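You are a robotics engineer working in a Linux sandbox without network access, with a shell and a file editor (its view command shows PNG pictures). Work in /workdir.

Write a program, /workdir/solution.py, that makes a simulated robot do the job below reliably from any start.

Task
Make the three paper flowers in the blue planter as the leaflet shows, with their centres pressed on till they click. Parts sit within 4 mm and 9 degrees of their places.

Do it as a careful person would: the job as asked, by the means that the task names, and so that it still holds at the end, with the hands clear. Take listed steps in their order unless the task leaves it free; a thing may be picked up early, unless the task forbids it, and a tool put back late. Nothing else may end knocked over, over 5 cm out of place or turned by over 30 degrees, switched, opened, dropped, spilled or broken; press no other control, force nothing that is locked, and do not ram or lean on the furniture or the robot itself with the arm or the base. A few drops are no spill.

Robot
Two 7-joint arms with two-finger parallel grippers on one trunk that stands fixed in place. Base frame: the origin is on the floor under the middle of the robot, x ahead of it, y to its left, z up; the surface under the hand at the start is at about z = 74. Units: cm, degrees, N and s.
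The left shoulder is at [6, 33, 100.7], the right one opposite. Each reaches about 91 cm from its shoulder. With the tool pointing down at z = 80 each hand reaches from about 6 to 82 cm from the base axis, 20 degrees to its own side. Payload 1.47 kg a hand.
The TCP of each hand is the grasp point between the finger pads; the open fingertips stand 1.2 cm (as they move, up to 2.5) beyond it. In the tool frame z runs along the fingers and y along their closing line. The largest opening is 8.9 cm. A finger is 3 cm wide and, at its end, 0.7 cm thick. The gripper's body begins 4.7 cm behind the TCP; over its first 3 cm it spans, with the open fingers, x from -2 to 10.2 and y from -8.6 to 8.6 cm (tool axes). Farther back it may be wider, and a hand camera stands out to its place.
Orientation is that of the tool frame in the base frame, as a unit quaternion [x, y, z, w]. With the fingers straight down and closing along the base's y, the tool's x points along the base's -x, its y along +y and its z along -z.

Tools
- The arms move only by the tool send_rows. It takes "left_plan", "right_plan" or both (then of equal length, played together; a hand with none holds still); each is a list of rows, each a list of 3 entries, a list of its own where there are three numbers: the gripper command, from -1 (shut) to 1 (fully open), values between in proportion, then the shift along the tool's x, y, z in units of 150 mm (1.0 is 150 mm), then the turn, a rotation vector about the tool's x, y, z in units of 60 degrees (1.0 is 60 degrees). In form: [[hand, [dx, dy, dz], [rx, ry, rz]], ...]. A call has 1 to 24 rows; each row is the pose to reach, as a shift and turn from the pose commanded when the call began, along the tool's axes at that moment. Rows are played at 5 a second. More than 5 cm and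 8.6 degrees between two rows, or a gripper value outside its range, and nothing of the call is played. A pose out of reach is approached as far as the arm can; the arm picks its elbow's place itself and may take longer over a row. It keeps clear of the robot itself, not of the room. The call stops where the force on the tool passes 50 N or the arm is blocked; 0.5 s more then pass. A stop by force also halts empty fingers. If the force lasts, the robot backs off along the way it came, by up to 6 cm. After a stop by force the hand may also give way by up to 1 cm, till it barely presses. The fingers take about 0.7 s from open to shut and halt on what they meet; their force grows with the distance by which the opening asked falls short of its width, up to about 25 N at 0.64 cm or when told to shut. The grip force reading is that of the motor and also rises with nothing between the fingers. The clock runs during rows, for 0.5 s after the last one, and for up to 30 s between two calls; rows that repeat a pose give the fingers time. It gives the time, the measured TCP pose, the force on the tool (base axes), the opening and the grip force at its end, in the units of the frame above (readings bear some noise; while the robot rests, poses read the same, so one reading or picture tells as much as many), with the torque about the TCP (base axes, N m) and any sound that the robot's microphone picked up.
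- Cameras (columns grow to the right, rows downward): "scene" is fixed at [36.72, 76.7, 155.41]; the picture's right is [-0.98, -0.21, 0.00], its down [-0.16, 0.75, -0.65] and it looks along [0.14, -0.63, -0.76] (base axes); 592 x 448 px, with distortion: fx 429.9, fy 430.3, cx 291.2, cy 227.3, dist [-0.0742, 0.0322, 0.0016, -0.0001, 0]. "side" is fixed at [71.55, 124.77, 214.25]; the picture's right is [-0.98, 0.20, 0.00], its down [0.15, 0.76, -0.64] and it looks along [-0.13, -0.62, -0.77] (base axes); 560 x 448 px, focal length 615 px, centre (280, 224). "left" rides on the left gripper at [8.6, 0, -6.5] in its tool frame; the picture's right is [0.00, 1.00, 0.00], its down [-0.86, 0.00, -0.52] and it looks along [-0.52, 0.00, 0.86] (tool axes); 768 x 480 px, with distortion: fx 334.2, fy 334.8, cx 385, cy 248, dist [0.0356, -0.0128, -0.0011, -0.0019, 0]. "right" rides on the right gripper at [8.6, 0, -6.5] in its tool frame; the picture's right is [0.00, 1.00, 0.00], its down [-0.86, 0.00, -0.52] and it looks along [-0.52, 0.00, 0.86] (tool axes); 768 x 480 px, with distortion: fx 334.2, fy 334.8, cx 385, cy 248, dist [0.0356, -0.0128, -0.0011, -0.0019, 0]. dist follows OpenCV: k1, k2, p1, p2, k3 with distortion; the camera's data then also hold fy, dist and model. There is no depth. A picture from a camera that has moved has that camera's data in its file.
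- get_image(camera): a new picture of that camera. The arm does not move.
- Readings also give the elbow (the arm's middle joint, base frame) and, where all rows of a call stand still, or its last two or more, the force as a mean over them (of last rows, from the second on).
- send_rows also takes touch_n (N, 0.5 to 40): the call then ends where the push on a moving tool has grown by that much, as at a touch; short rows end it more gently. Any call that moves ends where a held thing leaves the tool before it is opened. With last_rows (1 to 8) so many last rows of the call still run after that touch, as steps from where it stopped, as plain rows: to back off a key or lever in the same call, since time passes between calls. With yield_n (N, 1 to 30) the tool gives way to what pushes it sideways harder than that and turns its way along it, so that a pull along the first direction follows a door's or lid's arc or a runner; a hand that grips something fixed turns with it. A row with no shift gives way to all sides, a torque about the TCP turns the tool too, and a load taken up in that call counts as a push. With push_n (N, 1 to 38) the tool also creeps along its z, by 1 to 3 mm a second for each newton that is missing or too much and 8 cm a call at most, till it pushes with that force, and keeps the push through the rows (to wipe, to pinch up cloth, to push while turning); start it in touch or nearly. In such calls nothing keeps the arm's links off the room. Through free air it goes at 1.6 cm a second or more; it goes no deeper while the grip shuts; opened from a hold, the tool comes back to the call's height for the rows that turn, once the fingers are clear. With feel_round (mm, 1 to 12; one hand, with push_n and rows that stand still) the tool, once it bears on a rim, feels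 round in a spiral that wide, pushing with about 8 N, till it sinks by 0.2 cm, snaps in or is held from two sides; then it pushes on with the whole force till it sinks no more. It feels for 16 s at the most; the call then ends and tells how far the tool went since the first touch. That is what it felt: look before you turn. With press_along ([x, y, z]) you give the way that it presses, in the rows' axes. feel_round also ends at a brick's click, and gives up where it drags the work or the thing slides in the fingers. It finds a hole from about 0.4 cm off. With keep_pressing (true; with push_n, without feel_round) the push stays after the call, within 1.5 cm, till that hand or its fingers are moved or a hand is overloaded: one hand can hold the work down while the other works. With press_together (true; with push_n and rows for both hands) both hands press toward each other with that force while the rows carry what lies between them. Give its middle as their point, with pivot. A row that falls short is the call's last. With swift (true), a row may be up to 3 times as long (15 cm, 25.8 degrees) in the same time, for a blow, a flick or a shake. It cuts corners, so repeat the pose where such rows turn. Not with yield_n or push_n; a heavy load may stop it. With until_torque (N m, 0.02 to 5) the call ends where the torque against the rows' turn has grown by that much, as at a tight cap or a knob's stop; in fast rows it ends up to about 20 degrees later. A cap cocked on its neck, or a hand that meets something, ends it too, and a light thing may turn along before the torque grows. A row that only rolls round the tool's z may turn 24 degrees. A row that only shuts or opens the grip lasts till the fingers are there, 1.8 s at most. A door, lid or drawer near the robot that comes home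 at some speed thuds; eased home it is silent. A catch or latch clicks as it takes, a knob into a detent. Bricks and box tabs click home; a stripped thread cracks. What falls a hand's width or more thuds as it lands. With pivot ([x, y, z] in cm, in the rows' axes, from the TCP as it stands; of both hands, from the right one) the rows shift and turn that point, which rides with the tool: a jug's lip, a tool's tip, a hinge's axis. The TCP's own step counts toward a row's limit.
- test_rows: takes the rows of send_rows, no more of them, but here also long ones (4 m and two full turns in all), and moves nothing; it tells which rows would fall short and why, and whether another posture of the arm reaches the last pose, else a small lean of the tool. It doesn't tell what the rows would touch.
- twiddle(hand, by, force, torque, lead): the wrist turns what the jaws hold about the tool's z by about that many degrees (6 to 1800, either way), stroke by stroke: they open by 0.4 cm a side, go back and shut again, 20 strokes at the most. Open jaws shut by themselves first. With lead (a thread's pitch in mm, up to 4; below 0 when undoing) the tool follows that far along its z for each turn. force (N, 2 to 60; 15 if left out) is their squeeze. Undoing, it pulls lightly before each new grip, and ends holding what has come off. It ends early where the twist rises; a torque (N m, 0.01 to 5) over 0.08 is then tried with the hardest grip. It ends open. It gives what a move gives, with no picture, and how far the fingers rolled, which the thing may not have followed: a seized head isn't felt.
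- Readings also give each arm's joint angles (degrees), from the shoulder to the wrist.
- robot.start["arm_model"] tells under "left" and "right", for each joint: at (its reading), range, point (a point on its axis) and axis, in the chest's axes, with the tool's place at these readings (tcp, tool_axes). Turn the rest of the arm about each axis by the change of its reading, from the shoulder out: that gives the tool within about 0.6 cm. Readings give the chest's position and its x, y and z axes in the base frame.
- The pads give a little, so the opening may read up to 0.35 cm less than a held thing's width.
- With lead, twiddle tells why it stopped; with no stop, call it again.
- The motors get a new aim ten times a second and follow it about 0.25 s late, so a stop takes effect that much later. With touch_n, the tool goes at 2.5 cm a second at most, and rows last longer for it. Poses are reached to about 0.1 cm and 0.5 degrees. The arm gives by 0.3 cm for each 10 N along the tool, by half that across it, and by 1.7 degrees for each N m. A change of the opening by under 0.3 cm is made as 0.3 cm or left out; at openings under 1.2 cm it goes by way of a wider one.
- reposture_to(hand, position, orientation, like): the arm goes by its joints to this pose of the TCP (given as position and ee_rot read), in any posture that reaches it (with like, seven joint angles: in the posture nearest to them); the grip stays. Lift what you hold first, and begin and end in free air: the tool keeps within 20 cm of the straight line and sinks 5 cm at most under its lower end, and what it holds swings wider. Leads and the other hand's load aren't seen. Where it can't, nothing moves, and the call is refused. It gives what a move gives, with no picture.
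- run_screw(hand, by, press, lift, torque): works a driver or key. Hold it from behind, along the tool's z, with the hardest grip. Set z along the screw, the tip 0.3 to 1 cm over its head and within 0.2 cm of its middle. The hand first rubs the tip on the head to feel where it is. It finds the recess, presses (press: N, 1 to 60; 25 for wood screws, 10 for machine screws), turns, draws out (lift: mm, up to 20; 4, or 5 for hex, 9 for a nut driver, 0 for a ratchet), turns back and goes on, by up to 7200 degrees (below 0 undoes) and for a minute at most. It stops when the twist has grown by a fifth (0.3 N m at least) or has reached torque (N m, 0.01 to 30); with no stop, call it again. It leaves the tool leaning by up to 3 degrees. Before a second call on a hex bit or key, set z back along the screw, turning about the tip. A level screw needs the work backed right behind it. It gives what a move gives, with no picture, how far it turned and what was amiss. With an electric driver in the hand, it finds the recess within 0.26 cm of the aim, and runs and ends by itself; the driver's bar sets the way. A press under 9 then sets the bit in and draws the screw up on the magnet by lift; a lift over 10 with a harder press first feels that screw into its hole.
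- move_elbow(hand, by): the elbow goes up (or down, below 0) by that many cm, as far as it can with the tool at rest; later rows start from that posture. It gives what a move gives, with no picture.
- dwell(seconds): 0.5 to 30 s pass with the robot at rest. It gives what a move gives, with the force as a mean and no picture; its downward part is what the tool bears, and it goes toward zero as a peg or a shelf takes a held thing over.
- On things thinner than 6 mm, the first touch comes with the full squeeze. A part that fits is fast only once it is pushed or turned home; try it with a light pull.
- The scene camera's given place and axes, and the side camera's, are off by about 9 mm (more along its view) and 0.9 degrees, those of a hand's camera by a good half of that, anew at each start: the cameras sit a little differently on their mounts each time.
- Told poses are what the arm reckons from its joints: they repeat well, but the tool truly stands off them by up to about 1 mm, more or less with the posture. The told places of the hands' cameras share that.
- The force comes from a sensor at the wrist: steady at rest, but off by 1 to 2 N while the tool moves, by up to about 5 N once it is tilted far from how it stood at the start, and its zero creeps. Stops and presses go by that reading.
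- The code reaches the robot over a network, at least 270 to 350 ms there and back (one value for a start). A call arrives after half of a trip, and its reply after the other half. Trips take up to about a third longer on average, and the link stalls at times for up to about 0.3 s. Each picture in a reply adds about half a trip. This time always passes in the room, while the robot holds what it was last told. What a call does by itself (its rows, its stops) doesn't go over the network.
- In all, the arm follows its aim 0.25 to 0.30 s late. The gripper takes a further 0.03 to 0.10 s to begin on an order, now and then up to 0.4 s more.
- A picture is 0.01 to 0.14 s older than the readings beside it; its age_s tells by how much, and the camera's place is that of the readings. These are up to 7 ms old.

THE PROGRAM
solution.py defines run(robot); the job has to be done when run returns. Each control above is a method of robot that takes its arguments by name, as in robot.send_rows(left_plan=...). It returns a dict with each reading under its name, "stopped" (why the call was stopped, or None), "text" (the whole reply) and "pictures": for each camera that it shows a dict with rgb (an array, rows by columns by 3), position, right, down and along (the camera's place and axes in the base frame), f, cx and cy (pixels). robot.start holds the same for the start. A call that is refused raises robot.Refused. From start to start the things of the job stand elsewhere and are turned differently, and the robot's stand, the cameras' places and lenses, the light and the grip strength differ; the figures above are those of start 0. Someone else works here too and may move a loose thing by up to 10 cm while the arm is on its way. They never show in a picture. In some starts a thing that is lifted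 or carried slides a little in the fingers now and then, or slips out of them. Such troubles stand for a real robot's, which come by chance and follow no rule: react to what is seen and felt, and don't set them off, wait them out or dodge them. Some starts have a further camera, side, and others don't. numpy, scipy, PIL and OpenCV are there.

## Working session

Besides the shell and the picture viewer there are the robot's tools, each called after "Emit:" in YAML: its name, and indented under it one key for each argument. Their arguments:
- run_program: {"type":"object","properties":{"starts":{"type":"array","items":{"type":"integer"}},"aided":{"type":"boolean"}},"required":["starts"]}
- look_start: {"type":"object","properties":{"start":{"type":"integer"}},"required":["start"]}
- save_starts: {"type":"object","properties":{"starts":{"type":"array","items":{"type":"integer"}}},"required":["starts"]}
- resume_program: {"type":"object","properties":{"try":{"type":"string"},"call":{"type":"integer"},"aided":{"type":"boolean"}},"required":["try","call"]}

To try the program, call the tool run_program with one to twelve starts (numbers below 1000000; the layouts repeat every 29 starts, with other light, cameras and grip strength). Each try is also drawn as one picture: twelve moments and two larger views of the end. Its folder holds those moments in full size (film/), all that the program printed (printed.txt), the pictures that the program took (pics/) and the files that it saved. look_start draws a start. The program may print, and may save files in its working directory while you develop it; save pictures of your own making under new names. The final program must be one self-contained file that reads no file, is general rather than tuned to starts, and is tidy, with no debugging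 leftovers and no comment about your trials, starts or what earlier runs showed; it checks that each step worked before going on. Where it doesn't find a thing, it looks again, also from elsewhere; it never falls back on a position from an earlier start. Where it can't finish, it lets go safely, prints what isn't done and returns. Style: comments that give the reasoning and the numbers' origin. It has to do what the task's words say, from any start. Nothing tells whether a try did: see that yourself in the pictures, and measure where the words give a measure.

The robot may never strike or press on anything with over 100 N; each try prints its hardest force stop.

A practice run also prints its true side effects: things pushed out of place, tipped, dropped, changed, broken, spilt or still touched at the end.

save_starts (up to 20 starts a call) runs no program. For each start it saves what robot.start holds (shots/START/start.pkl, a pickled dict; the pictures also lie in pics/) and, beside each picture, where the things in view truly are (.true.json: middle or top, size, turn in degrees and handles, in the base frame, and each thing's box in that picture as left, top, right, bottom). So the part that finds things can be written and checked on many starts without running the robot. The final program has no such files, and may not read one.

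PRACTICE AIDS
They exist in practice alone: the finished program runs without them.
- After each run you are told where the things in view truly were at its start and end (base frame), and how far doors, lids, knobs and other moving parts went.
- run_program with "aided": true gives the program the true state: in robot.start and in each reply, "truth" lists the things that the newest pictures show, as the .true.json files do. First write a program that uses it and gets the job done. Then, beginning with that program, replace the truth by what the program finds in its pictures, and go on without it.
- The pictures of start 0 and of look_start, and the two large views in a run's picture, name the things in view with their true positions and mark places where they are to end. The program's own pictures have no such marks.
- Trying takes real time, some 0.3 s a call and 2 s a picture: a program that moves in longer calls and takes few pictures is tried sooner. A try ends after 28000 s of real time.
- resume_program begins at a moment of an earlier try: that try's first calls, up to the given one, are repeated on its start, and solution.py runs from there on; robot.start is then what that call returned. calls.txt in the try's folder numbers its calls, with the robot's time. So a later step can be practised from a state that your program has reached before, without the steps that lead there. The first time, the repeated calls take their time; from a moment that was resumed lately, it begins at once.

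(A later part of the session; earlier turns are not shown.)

Emit:
resume_program:
  try: "020_start3"
  call: 255
  aided: true

```text
start 3: the program ran to its end; ended at 1016 s after 287 calls; force stops 0; side effects: flowers leaves1 is still touched; picture: runs/021_start3/film.png
truly, at the start (base frame, cm): flower planter middle [53.5, 4.5, 76.3], turned -90.0 degrees; short stem middle [49.9, 23.5, 81.6], turned 90.0 degrees; leaf pair middle [44.4, -35.0, 75.0], turned 40.0 degrees; large petal ring middle [45.8, 32.5, 75.5], turned 123.0 degrees; small petal ring middle [56.3, -20.0, 75.4], turned -40.0 degrees; tall stem middle [71.1, 23.5, 83.6], turned 90.0 degrees; leaf pair middle [51.5, -44.2, 74.7], turned -24.0 degrees; large petal ring middle [71.1, 34.5, 75.5], turned 90.0 degrees; small petal ring middle [45.8, -26.7, 75.4], turned -13.0 degrees; short stem middle [60.5, 23.5, 81.6], turned 90.0 degrees; leaf pair middle [56.3, -35.6, 75.5], turned 179.0 degrees; large petal ring middle [60.5, 34.5, 75.5], turned 90.0 degrees; small petal ring middle [68.1, -24.8, 75.5], turned 147.0 degrees; flower centre middle [61.0, -9.4, 74.8], turned -20.0 degrees; flower centre middle [60.5, -1.1, 74.8], turned 42.0 degrees; flower centre middle [69.9, 7.6, 74.8], turned -130.0 degrees
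truly, at the end (base frame, cm): flower planter middle [53.5, 4.6, 76.3], turned -90.0 degrees; short stem middle [53.6, -4.2, 82.0], turned 81.0 degrees; leaf pair middle [58.6, -2.3, 74.7], turned -95.0 degrees; large petal ring middle [45.8, 32.6, 75.5], turned 123.0 degrees; small petal ring middle [56.3, -20.0, 75.4], turned -40.0 degrees; tall stem middle [53.5, 4.6, 84.0], turned 58.0 degrees; leaf pair middle [53.6, -4.6, 86.8], turned 125.0 degrees; large petal ring middle [71.1, 34.5, 75.5], turned 90.0 degrees; small petal ring middle [45.8, -26.7, 75.4], turned -13.0 degrees; short stem middle [53.5, 13.4, 82.0], turned 99.0 degrees; leaf pair middle [56.3, -35.6, 75.5], turned 179.0 degrees; large petal ring middle [60.5, 34.5, 75.5], turned 90.0 degrees; small petal ring middle [68.1, -24.8, 75.5], turned 147.0 degrees; flower centre middle [61.0, -9.4, 74.8], turned -20.0 degrees; flower centre middle [60.6, -1.1, 74.8], turned 42.0 degrees; flower centre middle [69.9, 7.6, 74.8], turned -130.0 degrees
   [256] REFUSED reposture_to it found no way there; nothing moved [  12.    7.    0.  123.   47.   61. -119.] [ -5.   4.  -7. 143. -92.  20. 120.]
[263] refine: 2v green short stem  [53.4  -4.34 75.37] y-10 t1 mf 0.06 | err [-0.02 -0.11  0.15] yaw 0 tilt 0
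[263] find_way_in: entry [53.57 -4.29 88.8 ] less hole [0.09 0.07] axis [0.01 0.   1.  ]
[263] refine: 1v green leaf pair   [59.26 -3.97 88.84] y-57 t6 mf 0.18 | err [ 0.07 -0.14  0.14] yaw -2 tilt 2
[263] check_hold: waist [-1.08  0.14  2.04] lean -33.8 roll -0.5 gap 1.67
[268] refine: 1v green leaf pair   [53.48 -4.41 89.53] y-52 t11 mf 0.19 | err [ 0.04 -0.09 -0.08] yaw 1 tilt 5
[268] check_hold: waist [-1.16  0.04  2.26] lean -44.4 roll -1.0 gap 1.67
3 0.1 0.07  PASS 3.20 3.19 3.24 PASS PASS 1.77 [([53.5, -4.2, 82.0], 0, 79.0), ([53.5, -4.2, 87.0], 6, 125.0)]
3 0.1 0.13  3.21 3.19 3.17 3.18 3.30 PASS 1.77 [([53.5, -4.2, 82.0], 0, 79.0), ([53.7, -4.3, 87.0], 6, 125.0)]
3 0.1 0.19  3.25 3.19 3.22 3.19 3.27 3.30 1.77 [([53.5, -4.2, 82.0], 0, 79.0), ([53.6, -4.3, 87.0], 6, 125.0)]
8 0.1 0.07  PASS 3.27 PASS PASS PASS PASS 1.77 [([53.5, -4.2, 82.0], 0, 80.0), ([53.5, -4.2, 87.0], 6, 125.0)]
8 0.1 0.13  3.27 3.28 3.23 PASS 3.32 3.51 1.77 [([53.6, -4.2, 82.0], 0, 80.0), ([53.6, -4.3, 87.1], 5, 125.0)]
8 0.1 0.19  3.28 3.27 3.26 3.28 3.34 3.36 1.77 [([53.5, -4.2, 82.0], 0, 80.0), ([53.6, -4.4, 87.0], 5, 125.0)]
3 0.4 0.07  3.32 PASS PASS 3.28 3.34 3.43 1.77 [([53.5, -4.2, 82.0], 0, 80.0), ([53.6, -4.5, 87.2], 5, 125.0)]
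3 0.4 0.13  3.44 3.44 3.42 3.42 3.44 3.46 1.77 [([53.6, -4.3, 82.0], 1, 80.0), ([53.6, -4.7, 87.2], 5, 125.0)]
3 0.4 0.19  3.43 PASS 3.37 3.38 3.40 3.45 1.77 [([53.5, -4.3, 82.0], 1, 81.0), ([53.6, -4.6, 87.2], 5, 125.0)]
8 0.4 0.07  3.46 3.48 3.50 3.47 3.49 3.50 1.77 [([53.5, -4.2, 82.0], 0, 80.0), ([53.6, -4.5, 87.1], 5, 125.0)]
8 0.4 0.13  3.50 3.48 3.49 3.49 3.49 3.53 1.77 [([53.5, -4.2, 82.0], 1, 80.0), ([53.6, -4.5, 87.2], 5, 125.0)]
8 0.4 0.19  3.50 PASS 3.56 3.49 3.52 3.54 1.77 [([53.5, -4.3, 82.0], 1, 80.0), ([53.6, -4.6, 87.2], 4, 125.0)]
13 0.15 0.07  3.64 3.64 3.65 3.64 3.67 3.66 1.77 [([53.6, -4.2, 82.0], 0, 80.0), ([53.5, -4.6, 86.7], 4, 125.0)]
13 0.15 0.13  3.64 3.65 3.69 3.63 3.64 3.68 1.77 [([53.5, -4.2, 82.0], 0, 81.0), ([53.4, -4.6, 86.8], 4, 125.0)]
13 0.15 0.19  3.65 3.65 PASS 3.65 3.68 3.66 1.77 [([53.6, -4.2, 82.0], 1, 81.0), ([53.6, -4.6, 86.8], 4, 125.0)]
cut short
calls 541 cpu 2
```

```bash
cd /workdir/w; wc -l src/*.py; cat src/a_base.py src/b_parts.py
```

```text
  110 src/a_base.py
  132 src/b_parts.py
  296 src/c_vision.py
  160 src/d_arm.py
  159 src/e_motion.py
  306 src/f_bench.py
  176 src/g_grasp.py
  283 src/h_job.py
 1622 total
"""Make three paper flowers in the blue planter.

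The hand cameras are calibrated on the planter's holes. Parts are found by colour and
located by fitting their outlines to several pictures. Each is taken by its hub with the
corners of the finger pads, the hand leaning so that its camera looks down the hub, and is
lowered on to its stem by sight and touch. Every step is checked before the next.

Units are cm, degrees and N. A pose is a 4x4 matrix in the base frame.
"""
import copy
import functools
import itertools

import cv2
import numpy as np
from scipy import ndimage
from scipy.optimize import least_squares
from scipy.spatial.transform import Rotation


class Trouble(Exception):
    """A step went wrong, or cannot be done from the present state."""


# ---------------------------------------------------------------- geometry

UP = np.array([0.0, 0.0, 1.0])
norm = np.linalg.norm


def rotation(vector):
    return cv2.Rodrigues(np.radians(np.asarray(vector, float)))[0]


def turn_of(matrix):
    return np.degrees(Rotation.from_matrix(matrix[:3, :3]).as_rotvec())


def frame(point=(0, 0, 0), axes=None):
    pose = np.eye(4)
    pose[:3, 3] = point
    if axes is not None:
        pose[:3, :3] = axes
    return pose


def inverse(pose):
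    return frame(-pose[:3, 3] @ pose[:3, :3], pose[:3, :3].T)


def apply(pose, points):
    return np.asarray(points, float) @ pose[:3, :3].T + pose[:3, 3]


def shifted(pose, vector):
    return frame(pose[:3, 3] + vector, pose[:3, :3])


def spin(angle):
    return frame(axes=rotation(UP * angle))


def heading(vector):
    return np.degrees(np.arctan2(vector[1], vector[0]))


def angle_between(a, b):
    return np.degrees(np.arctan2(norm(np.cross(a, b)), np.dot(a, b)))


def wrap(angle, period=360.0):
    return (angle + period / 2) % period - period / 2


def tipped(axis):
    """The shortest rotation that takes z to this axis."""
    about = np.cross(UP, axis)
    about = about / norm(about) if norm(about) > 1e-6 else np.array([1.0, 0, 0])
    return rotation(about * angle_between(UP, axis))


def leaning(yaw, pitch):
    """Tool axes. At pitch 0 the fingers point down; at yaw 0 the camera is on the robot's side.
    A pitch below 0 leans the hand away from the camera, which then rides over the fingertips."""
    return rotation([0, 0, yaw]) @ rotation([0, 180 - pitch, 0])


def between(start, end, part):
    turn = turn_of(inverse(start) @ end)
    return frame(start[:3, 3] * (1 - part) + end[:3, 3] * part, start[:3, :3] @ rotation(turn * part))


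def circle(radius, z, count=20):
    angles = np.arange(count) * 2 * np.pi / count
    return np.column_stack([radius * np.cos(angles), radius * np.sin(angles), np.full(count, z)])


def lathe(*profile):
    """Points of a round solid, from (radius, height) pairs."""
    return np.vstack([circle(radius, z) for radius, z in profile])


def grid(*ranges):
    return np.stack(np.meshgrid(*ranges, indexing="ij"), -1)


def corners(low, high):
    return grid(*zip(low, high)).reshape(-1, 3).astype(float)


# ---------------------------------------------------------------- the things of the job

TABLE = 74.0
BOARD = 0.8                      # thickness of the boards that some parts lie on
PLANTER_SIZE = (24.0, 5.4, 4.7)
HOLES = (-8.8, 8.8, 0.0)         # along the planter; the ends first, as the tall flower overhangs them
HOLE_DEPTH = 3.5
SOCKET_HEIGHT = 2.8              # the stems wait in wooden sockets
COLLAR = 5.25                    # a stem's foot to the top of its collar
TIP = 3.1                        # length of the thin wooden tip over the green shaft


class Kind:
    """A shape, as measured in calibrated close-ups. Its frame is at its foot, z along its axis.
    The outlines are convex solids and thin sheets; folds is its symmetry, 0 if it is round."""

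    def __init__(self, name, solids, sheets=(), radius=0.0, bore=0.0, folds=0):
        self.name, self.radius, self.bore, self.folds = name, radius, bore, folds
        outlines = list(solids) + list(sheets)
        self.points = np.vstack(outlines)
        self.cuts = np.cumsum([len(outline) for outline in outlines])[:-1]
        self.solids = len(solids)
        self.height = max(solid[:, 2].max() for solid in solids)
        self.span = norm(self.points[:, :2], axis=1).max()
        self.middle = np.array([0, 0, (self.points[:, 2].min() + self.height) / 2])
        self.cloud = np.vstack([solid[::4] for solid in solids] + [sheet[::3] for sheet in sheets])
        self.marks = self.cloud                 # the points that a picture of it should show
        self.blank, self.blank_side = None, 0   # a piece of another colour, seen from above (1) or below (-1)

    def above(self, depth):
        """What shows of this shape when it stands so deep in a hole."""
        shape = copy.copy(self)
        shape.points = np.maximum(self.points, [-np.inf, -np.inf, depth])
        return shape


def petalled(name, radius, height, bore, folds, profile, cup):
    """A hub with petals. A petal's profile lists radius, half width and height; its sides curl up."""
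    r, half, z = np.array(profile).T
    side = np.column_stack([r, half, z + cup * half ** 2])
    petal = np.vstack([side, side[::-1] * [1, -1, 1]])
    petals = [apply(spin(360 * i / folds), petal) for i in range(folds)]
    kind = Kind(name, [lathe((radius, 0), (radius, height))], petals, radius, bore, folds)
    kind.marks = kind.cloud[norm(kind.cloud[:, :2], axis=1) > kind.span / 2]
    return kind


def stem_kind(name, length):
    """Only the green of a stem is drawn, as its tip has the colour of the table."""
    shaft = lathe((0.52, 0), (0.52, length - TIP))
    collar = lathe((0.52, COLLAR - 0.65), (0.9, COLLAR - 0.2), (0.9, COLLAR))
    kind = Kind(name, [shaft, collar], radius=0.52)
    kind.height, kind.middle = length, UP * length / 2
    kind.blank, kind.blank_side = Kind("tip", [lathe((0.29, length - TIP), (0.29, length))]), 1
    kind.cloud = np.vstack([circle(0.3 if z > length - TIP else 0.52, z, 4) for z in np.arange(length, 0, -1.1)]
                           + [circle(0.9, COLLAR, 6)])
    kind.marks = lathe((0.7, length - TIP), (0.7, length - TIP - 1.5))
    return kind


def planter_kind():
    length, width, height = PLANTER_SIZE
    kind = Kind("planter", [corners((-length / 2, -width / 2, 0), (length / 2, width / 2, height))], folds=2)
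    kind.cloud = grid(np.linspace(-length / 2, length / 2, 21), [-width / 2, 0, width / 2],
                      np.linspace(1, height, 4)).reshape(-1, 3)
    return kind


PLANTER = planter_kind()
HOLE = Kind("hole", [circle(0.9, 0)])
SOCKET = Kind("socket", [lathe((1.6, 0), (1.6, SOCKET_HEIGHT))])
SHORT, TALL = stem_kind("short stem", 13.6), stem_kind("tall stem", 17.6)
LEAF = petalled("leaf pair", 0.92, 1.33, 0.62, 2, cup=-0.03, profile=[
    (0.9, 0.3, 0.2), (1.2, 0.55, 0.24), (1.6, 0.87, 0.36), (2.0, 1.06, 0.5), (2.4, 1.12, 0.64),
    (3.0, 0.92, 0.88), (3.5, 0.5, 1.13), (3.97, 0.01, 1.38)])
LARGE = petalled("large ring", 0.8, 1.1, 0.35, 8, cup=-0.04, profile=[
    (0.8, 0.33, 0.2), (1.6, 0.7, 0.4), (2.3, 1.06, 0.66), (2.7, 1.04, 0.84), (3.1, 0.93, 1.03),
    (3.5, 0.62, 1.28), (3.79, 0.08, 1.48)])
SMALL = petalled("small ring", 0.8, 1.3, 0.35, 6, cup=-0.04, profile=[
    (0.8, 0.2, 0.12), (1.2, 0.5, 0.27), (1.6, 0.78, 0.47), (1.97, 0.89, 0.7), (2.27, 0.79, 0.88),
    (2.53, 0.49, 1.06), (2.67, 0.05, 1.2)])
CENTRE = Kind("centre", [lathe((1.04, 0), (1.04, 1.15), (0.8, 1.55))], radius=1.04, bore=0.33)
CENTRE.blank, CENTRE.blank_side = Kind("bore", [circle(CENTRE.bore, 0)]), -1
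STEMS = (SHORT, TALL)


class Thing:
    def __init__(self, kind, colour, pose):
        self.kind, self.colour, self.pose = kind, colour, pose
        self.flower = None    # the hole of the planter that it is mounted over
        self.sunk = 0.0       # how much of its height is out of sight
        self.failed = []      # closing directions with which it could not be taken

    def __str__(self):
        return f"{self.colour} {self.kind.name}"

    @property
    def shape(self):
        return self.kind.above(self.sunk) if self.sunk else self.kind

    @property
    def top(self):
        return apply(self.pose, self.kind.points)[:, 2].max()

    @property
    def middle(self):
        return apply(self.pose, self.kind.middle)

    @property
    def cloud(self):
        return apply(self.pose, self.kind.cloud)

    @property
    def tilt(self):
        return angle_between(self.pose[:3, 2], UP)


def fingertip(gap):
    """How far the fingertips stand beyond the TCP. Each finger swings on 5.5 cm links."""
    return np.sqrt(5.5 ** 2 - (gap / 2 - 0.9) ** 2) - 3.0


def finger_boxes(gap):
    """The finger on the +y side as boxes in the tool frame: pad, back plate, and links."""
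    tip, y = fingertip(gap), gap / 2
    return [((-1.5, y, tip - 3.9), (1.5, y + 0.7, tip)),
            ((-0.9, y, tip - 3.9), (0.9, y + 1.4, tip - 0.9)),
            ((-1.5, y, tip - 5.3), (1.5, y + 2.2, tip - 3.6)),
            ((-1.5, y, tip - 6.5), (1.5, y + 3.6, tip - 4.9)),
            ((-1.5, 0, -9.0), (1.5, max(6.3, y + 4.2), tip - 6.0))]
```

```bash
cd /workdir/w; cat src/c_vision.py
```

```text
# ---------------------------------------------------------------- vision

CAMERA_IN_TOOL = frame((8.6, 0, -6.5), np.array([[0, 1, 0], [-0.8562, 0, -0.5166], [-0.5166, 0, 0.8562]]).T)

# Colours as (log R/G, log B/G) less those of the table in the same camera, which takes out shade
# and colour cast. Wood has several: the table, its dark grain, its glare, and the boards.
COLOURS = {"wood": [(0.0, 0.0), (0.04, -0.07), (-0.05, 0.08), (-0.10, -0.01)],
           "white": [(-0.21, 0.22)], "blue": [(-0.39, 0.39)], "pink": [(0.33, 0.46)],
           "purple": [(0.03, 0.71)], "orange": [(0.19, -0.29)], "yellow": [(-0.06, -0.63), (0.05, -0.6)],
           "green": [(-0.57, -0.27), (-0.48, -0.33)]}
NAMES = list(COLOURS)
# Petals tint their own shadow, and the planter's sides are as blue as its top. These are told
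# from the thing by being darker than the brightest of it nearby, by this much (log).
SHADOW = {"pink": 0.7, "orange": 0.7, "purple": 0.7, "blue": 0.5}


def chroma(rgb):
    """Per pixel: log R/G, log B/G, log G, and by how much overexposure may have cut the first."""
    r, g, b = np.moveaxis(np.log(rgb.astype(np.float32) + 4), -1, 0)
    return np.stack([r - g, b - g, g, np.float32(0.2) * (rgb[..., 0] > 248)], -1)


def colour_distances(tones):
    slack = tones[..., 3] / 2
    red, blue = tones[..., 0] + slack, tones[..., 1]
    return np.sqrt([np.min([np.maximum(np.abs(red - a) - slack, 0) ** 2 + (blue - b) ** 2 for a, b in centres], axis=0)
                    for centres in COLOURS.values()])


def likeness(tones, colour, cell):
    """From 0 to 1: whether each pixel is nearer to this colour than to any other."""
    distances, own = colour_distances(tones), NAMES.index(colour)
    labels = distances.argmin(0)
    # Blends at an edge pass through third colours, so only those that fill some area are rivals.
    rivals = [i for i in range(len(NAMES)) if i != own
              and (NAMES[i] == "wood" or cv2.erode((labels == i).astype(np.uint8), disc(0.25 / cell)).any())]
    lead = distances[rivals].min(0) - distances[own] + 0.12 * (colour == "green")   # blur eats into dark green
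    like = np.clip(0.5 + lead / 0.12, 0, 1)
    if colour in SHADOW:
        nearby = np.ones((int(1.0 / cell) | 1,) * 2, np.uint8)
        brightest = cv2.dilate(np.where(like > 0.9, tones[..., 2], -9).astype(np.float32), nearby)
        like *= np.clip(0.5 + (tones[..., 2] - brightest + SHADOW[colour]) / 0.3, 0, 1)
    if colour == "yellow":   # a centre's bore shows as a dark spot within the yellow
        light = tones[..., 2].astype(np.float32)
        like *= np.clip((light - cv2.morphologyEx(light, cv2.MORPH_CLOSE, disc(0.45 / cell)) + 0.6) / 0.35, 0, 1)
    return like.astype(np.float32)


def disc(radius):
    return cv2.getStructuringElement(cv2.MORPH_ELLIPSE, (2 * round(radius) + 1,) * 2)


def paint(canvas, kind, pixels, value=255):
    """Fill a shape's silhouette, given the pixels of its points."""
    for i, outline in enumerate(np.split(np.round(pixels * 8).astype(np.int32), kind.cuts)):
        cv2.fillPoly(canvas, [cv2.convexHull(outline) if i < kind.solids else outline], value, shift=3)


class View:
    """A picture of a hand camera, with the state of that hand when it was taken."""

    def __init__(self, picture, arm):
        self.arm, self.rgb, self.gap = arm, picture["rgb"], arm.gap
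        axes = np.column_stack([picture[name] for name in ("right", "down", "along")])
        self.told = frame(picture["position"], Rotation.from_matrix(axes).as_matrix())
        self.focal = np.array([picture["f"], picture.get("fy", picture["f"])])
        self.centre = np.array([picture["cx"], picture["cy"]])
        self.lens = np.array(picture.get("dist", np.zeros(5)), float)
        self.size = np.array(self.rgb.shape[1::-1])
        self.load, self.hold = arm.load, arm.hold

    @property
    def camera(self):
        return shifted(self.told @ self.arm.mount, self.arm.offset)

    @property
    def tool(self):
        return shifted(self.told @ inverse(CAMERA_IN_TOOL), self.arm.offset)

    def imagined(self, tool):
        """The same camera with the tool at another pose, to tell what it would have in sight there."""
        view = copy.copy(self)
        view.told = shifted(tool, -self.arm.offset) @ CAMERA_IN_TOOL
        view.gap, view.load, view.hold = self.arm.gap, self.arm.load, self.arm.hold
        return view

    def labels(self):
        tones = chroma(cv2.GaussianBlur(self.rgb, (0, 0), 0.8)) - self.arm.table_colour
        return colour_distances(tones).argmin(0).astype(np.uint8)

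    def bare(self):
        """Where the picture shows a stretch of wood, rather than a speck of brown in something else."""
        wood = (self.labels == NAMES.index("wood")) & (chroma(self.rgb)[..., 2] > self.arm.table_colour[2] - 1.1)
        return cv2.erode(cv2.morphologyEx(wood.astype(np.uint8), cv2.MORPH_OPEN, disc(9)), disc(2)) * self.unhidden()

    def distort(self, flat):
        """Pixels of points on the camera's plane z = 1. The lens model holds only within the picture."""
        k1, k2, p1, p2, k3 = self.lens
        x, y = flat[..., 0], flat[..., 1]
        r2 = np.minimum(x * x + y * y, 2.2)
        radial = 1 + r2 * (k1 + r2 * (k2 + r2 * k3))
        bent = np.stack([x * radial + 2 * p1 * x * y + p2 * (r2 + 2 * x * x),
                         y * radial + 2 * p2 * x * y + p1 * (r2 + 2 * y * y)], -1)
        return bent * self.focal + self.centre

    def project(self, points):
        local = apply(inverse(self.camera), points)
        return self.distort(np.clip(local[..., :2] / np.maximum(local[..., 2:], 0.1), -9, 9))

    def sample(self, image, pixels, blend=cv2.INTER_LINEAR):
        return cv2.remap(image, pixels.astype(np.float32), None, blend)

    def unhidden(self, shapes=()):
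        """1 where neither the fingers nor these shapes (kind, pose) are, with 5 pixels to spare."""
        fingers = Kind("fingers", [corners(*box) * [1, side, 1] for box in finger_boxes(self.gap)[:4] for side in (1, -1)])
        canvas = np.zeros(self.rgb.shape[:2], np.uint8)
        for kind, pose in [(fingers, self.tool), *shapes]:
            paint(canvas, kind, self.project(apply(pose, kind.points)))
        canvas[[0, -1]] = canvas[:, [0, -1]] = 255
        return (cv2.dilate(canvas, disc(5)) == 0).astype(np.uint8)


class Patch:
    """An undistorted cut-out round a shape, with cells of a given size at the shape's distance.
    It holds how much each cell looks like the shape, to be compared with the drawn silhouette."""

    def __init__(self, view, shape, colour, pose, hidden=(), margin=0.6, cell=0.06):
        self.view, self.shape, self.cell, self.back = view, shape, cell, inverse(view.camera)
        local = apply(self.back @ pose, shape.points)
        self.scale = max(local[:, 2].mean(), 5.0) / cell
        flat = local[:, :2] / np.maximum(local[:, 2:], 2.0) * self.scale
        edge = view.size / 2 / view.focal * self.scale
        self.corner = np.floor(np.clip(flat.min(0) - margin / cell, -edge, edge))
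        far = np.clip(flat.max(0) + margin / cell, -edge, edge)
        self.width, self.height = np.maximum(far - self.corner, 2).astype(int)
        cells = grid(np.arange(self.height), np.arange(self.width))[..., ::-1]
        pixels = view.distort((cells + self.corner) / self.scale)
        smooth = cv2.GaussianBlur(view.rgb, (0, 0), max(0.6, 0.4 * view.focal[0] / self.scale))
        self.tones = chroma(view.sample(smooth, pixels)) - view.arm.table_colour
        self.weight = view.sample(view.unhidden(hidden), pixels).astype(np.float32)
        self.seen = likeness(self.tones, colour, cell) if colour else None

    def cells(self, pose, points):
        local = apply(self.back @ pose, points)
        return local[:, :2] / np.maximum(local[:, 2:], 1.0) * self.scale - self.corner

    def draw(self, pose, shape=None):
        """A silhouette, drawn three times as fine for soft edges."""
        shape = shape or self.shape
        canvas = np.zeros((3 * self.height, 3 * self.width), np.uint8)
        paint(canvas, shape, 3 * self.cells(pose, shape.points) + 1)
        if shape.blank and (inverse(self.back @ pose)[2, 3] - shape.blank.middle[2]) * shape.blank_side > 0:
            paint(canvas, shape.blank, 3 * self.cells(pose, shape.blank.points) + 1, 0)
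        return cv2.resize(canvas, (self.width, self.height), interpolation=cv2.INTER_AREA) / np.float32(255)

    def difference(self, pose):
        """Drawn less seen. Blur moves all colour edges in or out a little, so an even rim is taken off."""
        drawn = self.draw(pose)
        wrong, rim = (cv2.GaussianBlur(image * self.weight, (0, 0), 1.3) for image in
                      (drawn - self.seen, cv2.morphologyEx(drawn, cv2.MORPH_GRADIENT, disc(1))))
        return wrong - rim * np.clip(np.vdot(wrong, rim) / (np.vdot(rim, rim) + 1), -0.6, 0.6)

    def areas(self, pose):
        """The areas that disagree, that are drawn and in sight, and that are drawn at all."""
        drawn = self.draw(pose)
        wrong = np.clip(2 * np.abs(self.difference(pose)) - 0.4, 0, 1) * cv2.dilate(drawn, disc(0.3 / self.cell))
        return np.array([wrong.sum(), (drawn * self.weight).sum(), drawn.sum()]) * self.cell ** 2


def bore_patch(view, kind, pose):
    """The mouth of a hub's bore: what differs from the flat top round it."""
    mouth, inner, outer = (Kind("disc", [circle(radius, kind.height)]) for radius in
                           (kind.bore, kind.bore + 0.08, kind.radius - 0.08))
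    patch = Patch(view, mouth, None, pose, margin=0.5, cell=0.03)
    top = patch.draw(pose, outer)
    rim = (top - patch.draw(pose, inner) > 0.5) & (patch.weight > 0)
    patch.weight *= top * rim.any()
    unlike = norm(patch.tones[..., :3] - np.median(patch.tones[rim if rim.any() else top >= 0], axis=0)[:3], axis=-1)
    patch.seen = np.clip((unlike - 0.15) / 0.25, 0, 1).astype(np.float32)
    return patch


def misfit(patches, pose):
    """The share of the visible silhouette that disagrees with the pictures; 1 if little is visible."""
    wrong, visible, drawn = sum(patch.areas(pose) for patch in patches)
    return wrong / visible if visible > 0.1 * drawn + 0.5 else 1.0


def fit(patches, kind, expected, spread, start=None, joint=None, rounds=10):
    """The pose whose silhouettes agree best with the patches (Gauss-Newton), and its cost. spread says how
    far off the expected pose may be, along and about the axes of joint: the shape's middle, unless given."""
    joint = expected @ frame(kind.middle) if joint is None else joint
    rest = inverse(joint) @ expected

    def posed(change):
        return joint @ frame(change[:3], rotation(change[3:])) @ rest

    def residual(change):
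        # Scaled so that 10 cm of outline that lie 0.2 mm off count about as much as one spread.
        pose = posed(change)
        return np.concatenate([patch.difference(pose).ravel() * 30 * patch.cell for patch in patches] + [change / spread])

    offset = np.eye(4) if start is None else inverse(joint) @ start @ inverse(rest)
    change = np.r_[offset[:3, 3], turn_of(offset)]
    lever = max(1.5, kind.span, kind.height / 2)
    probes = 0.7 * patches[0].cell * np.r_[np.ones(3), np.full(3, np.degrees(1 / lever))]
    now = residual(change)
    for _ in range(rounds):
        jacobian = np.column_stack([(residual(change + probe) - residual(change - probe)) / (2 * probe.sum())
                                    for probe in np.diag(probes)])
        step = -np.linalg.solve(jacobian.T @ jacobian, jacobian.T @ now)
        after, step = min(((residual(change + step * gain), step * gain) for gain in (0.4, 1.0, 2.5)),
                          key=lambda trial: norm(trial[0]))
        if norm(after) > norm(now):
            break
        now, change = after, change + step
        if np.abs(step / probes).max() < 0.1:
            break
    return posed(change), float(now @ now)


class Map:
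    """The share of the views that show each colour at the cells of a level plane."""
    CELL = 0.3
    XY = grid(np.arange(26, 104, CELL), np.arange(-78, 78, CELL))

    def __init__(self, views, z, shapes=()):
        points = np.dstack([self.XY, np.full(self.XY.shape[:2], z)])
        self.votes = np.zeros((len(NAMES), *self.XY.shape[:2]), np.float32)
        for view in views:
            pixels = view.project(points)
            load = [(view.load.kind, view.tool @ view.hold)] if view.load else []
            labels = view.sample((view.labels + 1) * view.unhidden([*shapes, *load]), pixels, cv2.INTER_NEAREST)
            self.votes += labels == np.arange(1, len(NAMES) + 1)[:, None, None]
        self.count = self.votes.sum(0)

    def share(self, colour):
        return self.votes[NAMES.index(colour)] / np.maximum(self.count, 1)

    @classmethod
    def bare(cls, views, z):
        """The cells at this height through which some view sees wood."""
        points = np.dstack([cls.XY, np.full(cls.XY.shape[:2], z)])
        return np.any([view.sample(view.bare, view.project(points), cv2.INTER_NEAREST) for view in views], axis=0)

    @classmethod
    def footprint(cls, kind, pose, grow=0.0):
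        canvas = np.zeros(cls.XY.shape[:2], np.uint8)
        paint(canvas, kind, (apply(pose, kind.points)[:, 1::-1] - cls.XY[0, 0, ::-1]) / cls.CELL)
        return cv2.dilate(canvas, disc(grow / cls.CELL)) > 0

    @classmethod
    def matches(cls, share, kind, least, most):
        """Poses at which the shape's top view is full of the colour and a band round it is not."""
        size = int((kind.span + 2.0) / cls.CELL)
        yaws = np.arange(0, 360 / kind.folds, 60 / kind.span) if kind.folds else [0.0]
        scores = []
        for yaw in yaws:
            inside = np.zeros((2 * size + 1,) * 2, np.uint8)
            paint(inside, kind, apply(spin(yaw), kind.points)[:, 1::-1] / cls.CELL + size)
            band = cv2.dilate(inside, disc(1.8 / cls.CELL)) - cv2.dilate(inside, disc(0.3 / cls.CELL))
            scores.append(cv2.filter2D(share, -1, inside / inside.sum() - band / band.sum()))
        best, which = np.max(scores, axis=0), np.argmax(scores, axis=0)
        for _ in range(most):
            cell = np.unravel_index(best.argmax(), best.shape)
            if best[cell] < least:
                return
            yield frame((*cls.XY[cell], TABLE)) @ spin(yaws[which[cell]])
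            best[norm(cls.XY - cls.XY[cell], axis=-1) < max(2.0, 0.9 * kind.span)] = 0


def find_hole(view, point):
    """The middle of the planter's dark hole near this point, on the level of the point; or None."""
    cell, size = 0.05, 44
    cells = grid(*[np.arange(-size, size + 1) * cell] * 2)
    pixels = view.project(point + np.dstack([cells, np.zeros(cells.shape[:2])]))
    load = [(view.load.kind, view.tool @ view.hold)] if view.load else []
    unhidden = view.sample(view.unhidden(load), pixels) > 0
    blue = view.sample(view.rgb[..., 2].astype(np.float32), pixels)
    depth = blue / np.maximum(cv2.morphologyEx(cv2.blur(blue, (3, 3)), cv2.MORPH_CLOSE, disc(0.9 / cell)), 1)
    blobs, count = ndimage.label((depth < 0.62) & unhidden)
    for blob in (blobs == i + 1 for i in range(count)):
        if not 0.8 < blob.sum() * cell ** 2 < 1.5:   # the holes are 1.2 cm across
            continue
        middle = cells[blob].mean(0)
        radius = norm(cells - middle, axis=-1)
        around = (radius > 0.8) & (radius < 1.0)
        on_top = view.sample(view.labels, pixels, cv2.INTER_NEAREST)[around] == NAMES.index("blue")
        if radius[blob].max() < 0.75 and unhidden[radius < 0.8].all() and on_top.mean() > 0.6:
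            dark = np.clip((0.85 - depth) / 0.3, 0, 1) * (radius < 0.8)
            return point + np.r_[np.tensordot(dark, cells, 2) / dark.sum(), 0]
    return None
```

```bash
cd /workdir/w; cat src/d_arm.py src/e_motion.py
```

```text
# ---------------------------------------------------------------- arms

FULL_GAP = 8.9
WRIST_BEHIND = 24.7   # from the TCP back to the sixth joint, by the arm model
REACH = 63.5          # shoulder to wrist: 64.9 at full stretch, where the arm moves badly
NEAREST = 27.0        # nearer than this the forearm folds on to the upper arm


class Arm:
    """One arm with its gripper and camera. Poses are where the camera says that the tool is."""

    def __init__(self, robot, name, readings):
        self.robot, self.name, self.readings = robot, name, readings
        self.side = 1 if name == "left" else -1
        model = robot.start["arm_model"][name]
        chest = frame(readings["chest position"], np.array(readings["chest axes"]).T)
        self.zero = np.array(model["at"])
        self.limits = np.array(model["range"]) + [6, -6]
        self.pivots = apply(chest, model["point"])
        self.axes = np.array(model["axis"]) @ chest[:3, :3].T
        self.axes /= norm(self.axes, axis=1, keepdims=True)
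        self.tool = chest @ frame(model["tcp"], Rotation.from_matrix(np.array(model["tool_axes"]).T).as_matrix())
        self.limits[5, 0] = 10        # at 0 the wrist's first and last joints line up, and it turns wildly
        self.shoulder = self.pivots[0]
        self.mount = np.eye(4)        # the camera's true seat, seen from its told one
        self.offset = np.zeros(3)     # takes this arm's measurements into the frame of both
        self.error = np.eye(4)        # the tool by the camera less the tool by the joints, up to 2.5 mm
        self.table_colour = None
        self.opening = self.gap
        self.load = None              # the thing in the fingers
        self.hold = None              # its pose in the tool frame
        self.clicked = False          # whether a snap has been heard since this was last reset
        self.view = View(robot.start["pictures"][name], self)   # the newest picture

    @property
    def joints(self):
        return np.array(self.readings[self.name + "_joint angles"], float)

    @property
    def gap(self):
        return float(self.readings[self.name + "_finger_gap"])

    @property
    def force(self):
        return np.array(self.readings[self.name + "_force"], float)

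    @property
    def told(self):
        axes = Rotation.from_quat(self.readings[self.name + "_ee_rot"]).as_matrix()
        return frame(self.readings[self.name + "_position"], axes)

    @property
    def pose(self):
        told = self.told
        return frame(told[:3, 3] + self.error[:3, 3], told[:3, :3] @ self.error[:3, :3])

    def forward(self, joints):
        """The tool's pose, and each joint's point and axis."""
        axes, point = np.eye(3), np.zeros(3)
        pivots, hinges = np.empty((7, 3)), np.empty((7, 3))
        for i, turn in enumerate(self.axes * (joints - self.zero)[:, None]):
            pivots[i], hinges[i] = axes @ self.pivots[i] + point, axes @ self.axes[i]
            axes = axes @ rotation(turn)
            point = pivots[i] - axes @ self.pivots[i]
        return frame(point, axes) @ self.tool, pivots, hinges

    def solve(self, pose):
        """Joint angles for a pose, or None. The spare freedom keeps the third and fifth joints near
        zero: the elbow then stands over the line from shoulder to wrist, not out in the room."""
        wrist = pose[:3, 3] - WRIST_BEHIND * pose[:3, 2] - self.shoulder
        if norm(wrist) > REACH + 8:   # the sixth joint lies 7.6 beside the tool's axis
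            return None
        joints = np.array([-self.side * heading(wrist), 15, 0, 85, 0, 70, 0])
        now, _, hinges = self.forward(joints)
        rest = now[:3, :3].T @ pose[:3, :3]
        roll = heading([rest[0, 0] + rest[1, 1], rest[1, 0] - rest[0, 1]])
        joints[6] = roll * np.sign(hinges[6] @ now[:3, 2])
        dislike = np.array([0, 0, 16, 0, 1, 0, 0])
        for _ in range(25):
            now, pivots, hinges = self.forward(joints)
            miss = np.r_[pose[:3, 3] - now[:3, 3], 20 * np.radians(turn_of(pose[:3, :3] @ now[:3, :3].T))]
            if np.abs(miss).max() < 0.05:
                joints[6] = wrap(joints[6])
                inside = np.all((joints > self.limits[:, 0]) & (joints < self.limits[:, 1]))
                return joints if inside and NEAREST < norm(pivots[5] - self.shoulder) < REACH else None
            jacobian = np.vstack([np.cross(hinges, now[:3, 3] - pivots).T, 20 * hinges.T])
            left, gains, right = np.linalg.svd(jacobian)
            step = np.degrees((miss @ left * gains / (gains ** 2 + 0.3)) @ right[:6])
            spare = right[6]
            step -= 0.7 * spare * (spare @ (dislike * (joints + step))) / (spare @ (dislike * spare) + 0.05)
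            joints += step * min(1, 25 / np.abs(step).max())
            joints[3] = max(joints[3], 12)
        return None

    def call(self, control, **arguments):
        try:
            reply = getattr(self.robot, control)(**arguments)
        except self.robot.Refused as refusal:
            raise Trouble(f"{control} was refused: {refusal}") from None
        self.readings.update(reply)
        self.clicked |= "snap" in str(reply.get("heard"))
        if self.load:
            self.load.pose = self.pose @ self.hold
        return reply

    def send(self, poses, **options):
        back = inverse(self.pose)
        command = float(np.clip(2 * self.opening / FULL_GAP - 1, -1, 1))
        rows = [[command, ((back @ pose)[:3, 3] / 15).tolist(), (turn_of(back @ pose) / 60).tolist()] for pose in poses]
        return self.call("send_rows", **{self.name + "_plan": rows}, **options)

    def line(self, goal, step=2.5, **options):
        """Go straight to a pose; the reply says whether something stopped the tool."""
        while True:
            start = self.pose
            way = inverse(start) @ goal
            count = int(max(norm(way[:3, 3]) / step, norm(turn_of(way)) / 6)) + 1
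            reply = self.send([between(start, goal, (i + 1) / count) for i in range(min(count, 24))], **options)
            if count <= 24 or reply["stopped"]:
                return reply

    def move(self, goal, step=2.5):
        """Go straight to a pose through what should be free air."""
        reply = self.line(goal, step)
        if reply["stopped"] or norm(self.pose[:3, 3] - goal[:3, 3]) > 1:
            raise Trouble(f"the {self.name} arm fell short: {reply['stopped']}")

    def swing(self, goal, joints, splits=2):
        """Go by the joints, as long runs of rows would let the elbow drift. The robot refuses
        very wide swings, which are then made in halves."""
        axes = Rotation.from_matrix(goal[:3, :3] @ self.error[:3, :3].T)
        try:
            reply = self.call("reposture_to", hand=self.name, position=(goal[:3, 3] - self.error[:3, 3]).tolist(),
                              orientation=axes.as_quat().tolist(), like=joints.tolist())
        except Trouble:
            if not splits:
                raise
            halfway = (self.joints + joints) / 2
            self.swing(self.forward(halfway)[0], halfway, splits - 1)
            return self.swing(goal, joints, splits - 1)
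        if reply["stopped"]:
            raise Trouble(f"the {self.name} arm was stopped: {reply['stopped']}")

    def grip(self, opening):
        self.opening = opening
        return self.send([self.pose] * 2)

    def look(self):
        self.view = View(self.call("get_image", camera=self.name)["pictures"][self.name], self)
        self.trust(self.view)
        return self.view

    def trust(self, view):
        """The camera's place agrees with the pictures better than the told pose of the tool does."""
        told, seen = self.told, view.tool
        self.error = frame(seen[:3, 3] - told[:3, 3], told[:3, :3].T @ seen[:3, :3])
        if self.load:
            self.load.pose = seen @ self.hold


# ---------------------------------------------------------------- moving among things

# The rest of the hand as boxes in the tool frame, +y half: the body in three steps, the box on
# its back, the camera and the camera's stalk. Measured in the fixed cameras' pictures.
HAND = [((-2.3, 0, -8), (2.3, 5.2, -4.7)), ((-3.0, 0, -11.5), (3.0, 5.2, -8)),
        ((-3.8, 0, -16), (3.8, 5.2, -11.5)), ((-5.5, 0, -12), (-3.2, 1.8, -8)),
        ((7.2, 0, -10), (11.3, 2.2, -5.8)), ((3.5, 0, -13.5), (8.5, 1.2, -8.5))]
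LINK_RADII = np.array([9.0, 8.0, 8.0, 7.0, 5.5])
ROOMY = 2.5   # clearance for moves by the joints, whose path is known only to about 1 cm


def links(pose, pivots, hinges):
    """The arm as a chain of points: shoulder, elbow, both ends of the forearm, and down the wrist."""
    forearm = hinges[4] * (hinges[4] @ (pivots[5] - pivots[3]))
    return np.vstack([pivots[0], pivots[3], pivots[5] - forearm, pivots[5], apply(pose, [(0, 0, -25), (0, 0, -19)])])


def box_distance(points, boxes):
    low, high = np.array(boxes, float).transpose(1, 0, 2)
    outside = np.maximum(np.maximum(low - points[:, None], points[:, None] - high), 0)
    return np.sqrt((outside ** 2).sum(-1).min(initial=1e4))


def clearance(arm, pose, joints, gap, cloud, mate=None, load=None):
    """How far the arm, hand and load (kind, pose in the tool) stay from a cloud of points and the table.
    The points of mate, the flower that is being worked on, do not count against pads and load."""
    boxes = finger_boxes(gap) + HAND
    back = inverse(pose)

    def near(points):
        local = apply(back, points)
        local = local[norm(local - [1, 0, -5], axis=1) < 19]
        local[:, 1] = np.abs(local[:, 1])
        return local

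    room = box_distance(near(cloud), boxes)
    if mate is not None:   # it is centred between the fingers, so less room will do
        room = min(room, box_distance(near(mate), boxes[2:]) + 0.7)
    lowest = np.array(boxes[2:], float).mean(1) @ (pose[2, :3] * [1, 0, 1]) + pose[2, 3] - np.array(
        [np.abs(pose[2, :3]) @ [(b[0] - a[0]) / 2, b[1], (b[2] - a[2]) / 2] for a, b in boxes[2:]])
    room = min(room, lowest.min() - TABLE - BOARD)
    if load:
        kind, hold = load
        local = apply(inverse(pose @ hold), cloud) - kind.middle
        beside = np.maximum(norm(local[:, :2], axis=1) - kind.span, 0)
        room = min(room, np.hypot(beside, np.maximum(np.abs(local[:, 2]) - kind.height / 2, 0)).min())
    chain = links(*arm.forward(joints))
    for start, end, radius in zip(chain, chain[1:], LINK_RADII):
        way, points = end - start, cloud - start
        along = np.clip(points @ way / (way @ way), 0, 1)
        room = min(room, np.sqrt(((points - along[:, None] * way) ** 2).sum(1).min()) - radius)
    return min(room, (chain[2:, 2] - LINK_RADII[1:]).min() - TABLE - BOARD)


def arm_cloud(arm, joints):
    """An arm at rest, as points that the other arm must keep clear of."""
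    pose, *hinges = arm.forward(joints)
    chain = links(pose, *hinges)
    ball = lathe((0.7, -0.7), (1, 0), (0.7, 0.7))[::3]
    skin = [start + (end - start) * part + ball * radius for start, end, radius in zip(chain, chain[1:], LINK_RADII)
            for part in np.linspace(0, 1, int(norm(end - start) / 7) + 2)]
    hand = np.vstack([corners(*box) * [1, side, 1] for box in finger_boxes(arm.gap) + HAND for side in (1, -1)])
    return np.vstack(skin + [apply(pose, hand)])


class Route:
    """Plans one arm's way among fixed points, with the opening and the load that it has now."""

    def __init__(self, arm, cloud):
        self.arm, self.cloud = arm, cloud
        self.load = (arm.load.kind, arm.hold) if arm.load else None

    def room(self, pose, joints):
        """Clearance, counting the table and the pegs on the boards against fingertips and load too."""
        ends = apply(pose, corners(*finger_boxes(self.arm.gap)[0]) * [1, 0, 1])
        if self.load:
            ends = np.vstack([ends, apply(pose @ self.load[1], self.load[0].points)])
        return min(clearance(self.arm, pose, joints, self.arm.gap, self.cloud, load=self.load),
                   ends[:, 2].min() - TABLE - BOARD)

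    def roomy(self, pose, least):
        joints = self.arm.solve(pose)
        return joints is not None and self.room(pose, joints) > least

    def ladder(self, pose, joints):
        """Roomy places on the way straight up from a pose, bending in or out where the reach ends."""
        least = min(self.room(pose, joints) - 0.3, 1.0)
        rungs = []
        for _ in range(10):
            if self.room(pose, joints) > ROOMY:
                rungs.append((pose, joints))
            inwards = (self.arm.shoulder - pose[:3, 3]) * [1, 1, 0]
            for bend in (0, 1.5, 3, -1.5, -3):
                higher = shifted(pose, 3 * UP + bend * inwards / norm(inwards))
                solved = self.arm.solve(higher)
                if solved is not None and self.room(higher, solved) > least:
                    pose, joints = higher, solved
                    break
            else:
                break
        return rungs

    def free(self, start, end):
        """Whether the way by the joints is roomy, and sags less than the 5 cm that the robot allows."""
        count = int(np.abs((end[1] - start[1]) * [1, 1, 0.7, 0.8, 0.5, 0.5, 0.25]).max() / 3) + 2
        floor = min(start[0][2, 3], end[0][2, 3]) - 4
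        for part in sorted(np.arange(1, count) / count, key=lambda part: abs(part - 0.5)):
            joints = start[1] + (end[1] - start[1]) * part
            pose = self.arm.forward(joints)[0]
            if pose[2, 3] < floor or self.room(pose, joints) < ROOMY:
                return False
        return True

    def straight(self, goal):
        """Whether a nearby pose can be reached on a straight line, in the posture that the arm has."""
        start, joints = self.arm.pose, self.arm.joints
        way = inverse(start) @ goal
        length, turn = norm(way[:3, 3]), norm(turn_of(way))
        if length > 22 or turn > 35:
            return False
        least = min(self.room(start, joints) - 0.3, 1.0)
        for part in np.linspace(0, 1, int(length / 1.5 + turn / 8) + 2)[1:]:
            pose, before = between(start, goal, part), joints
            joints = self.arm.solve(pose)
            if joints is None or np.abs(joints - before).max() > 30 or self.room(pose, joints) < least:
                return False
        return True

    def plan(self, goal, start=None):
        """The lowest pair of rungs, over the start (pose, joints) and over the goal, with a free way between."""
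        joints = self.arm.solve(goal)
        if joints is None:
            return None
        pairs = itertools.product(enumerate(self.ladder(*(start or (self.arm.pose, self.arm.joints)))),
                                  enumerate(self.ladder(goal, joints)))
        for (_, start), (_, end) in sorted(pairs, key=lambda pair: pair[0][0] + pair[1][0]):
            if self.free(start, end):
                return start, end
        return None

    def follow(self, goal):
        """Go to the goal; False if there is no way."""
        if self.straight(goal):
            self.arm.move(goal)
            return True
        for _ in range(4):
            plan = self.plan(goal)
            if plan is None:
                return False
            start, end = plan
            if norm(start[0][:3, 3] - self.arm.pose[:3, 3]) < 0.1:
                self.arm.swing(*end)
                if end[0] is not goal:
                    self.arm.move(goal)
                return True
            self.arm.move(start[0])   # then plan again, from the posture that the arm has chosen
        return False
```

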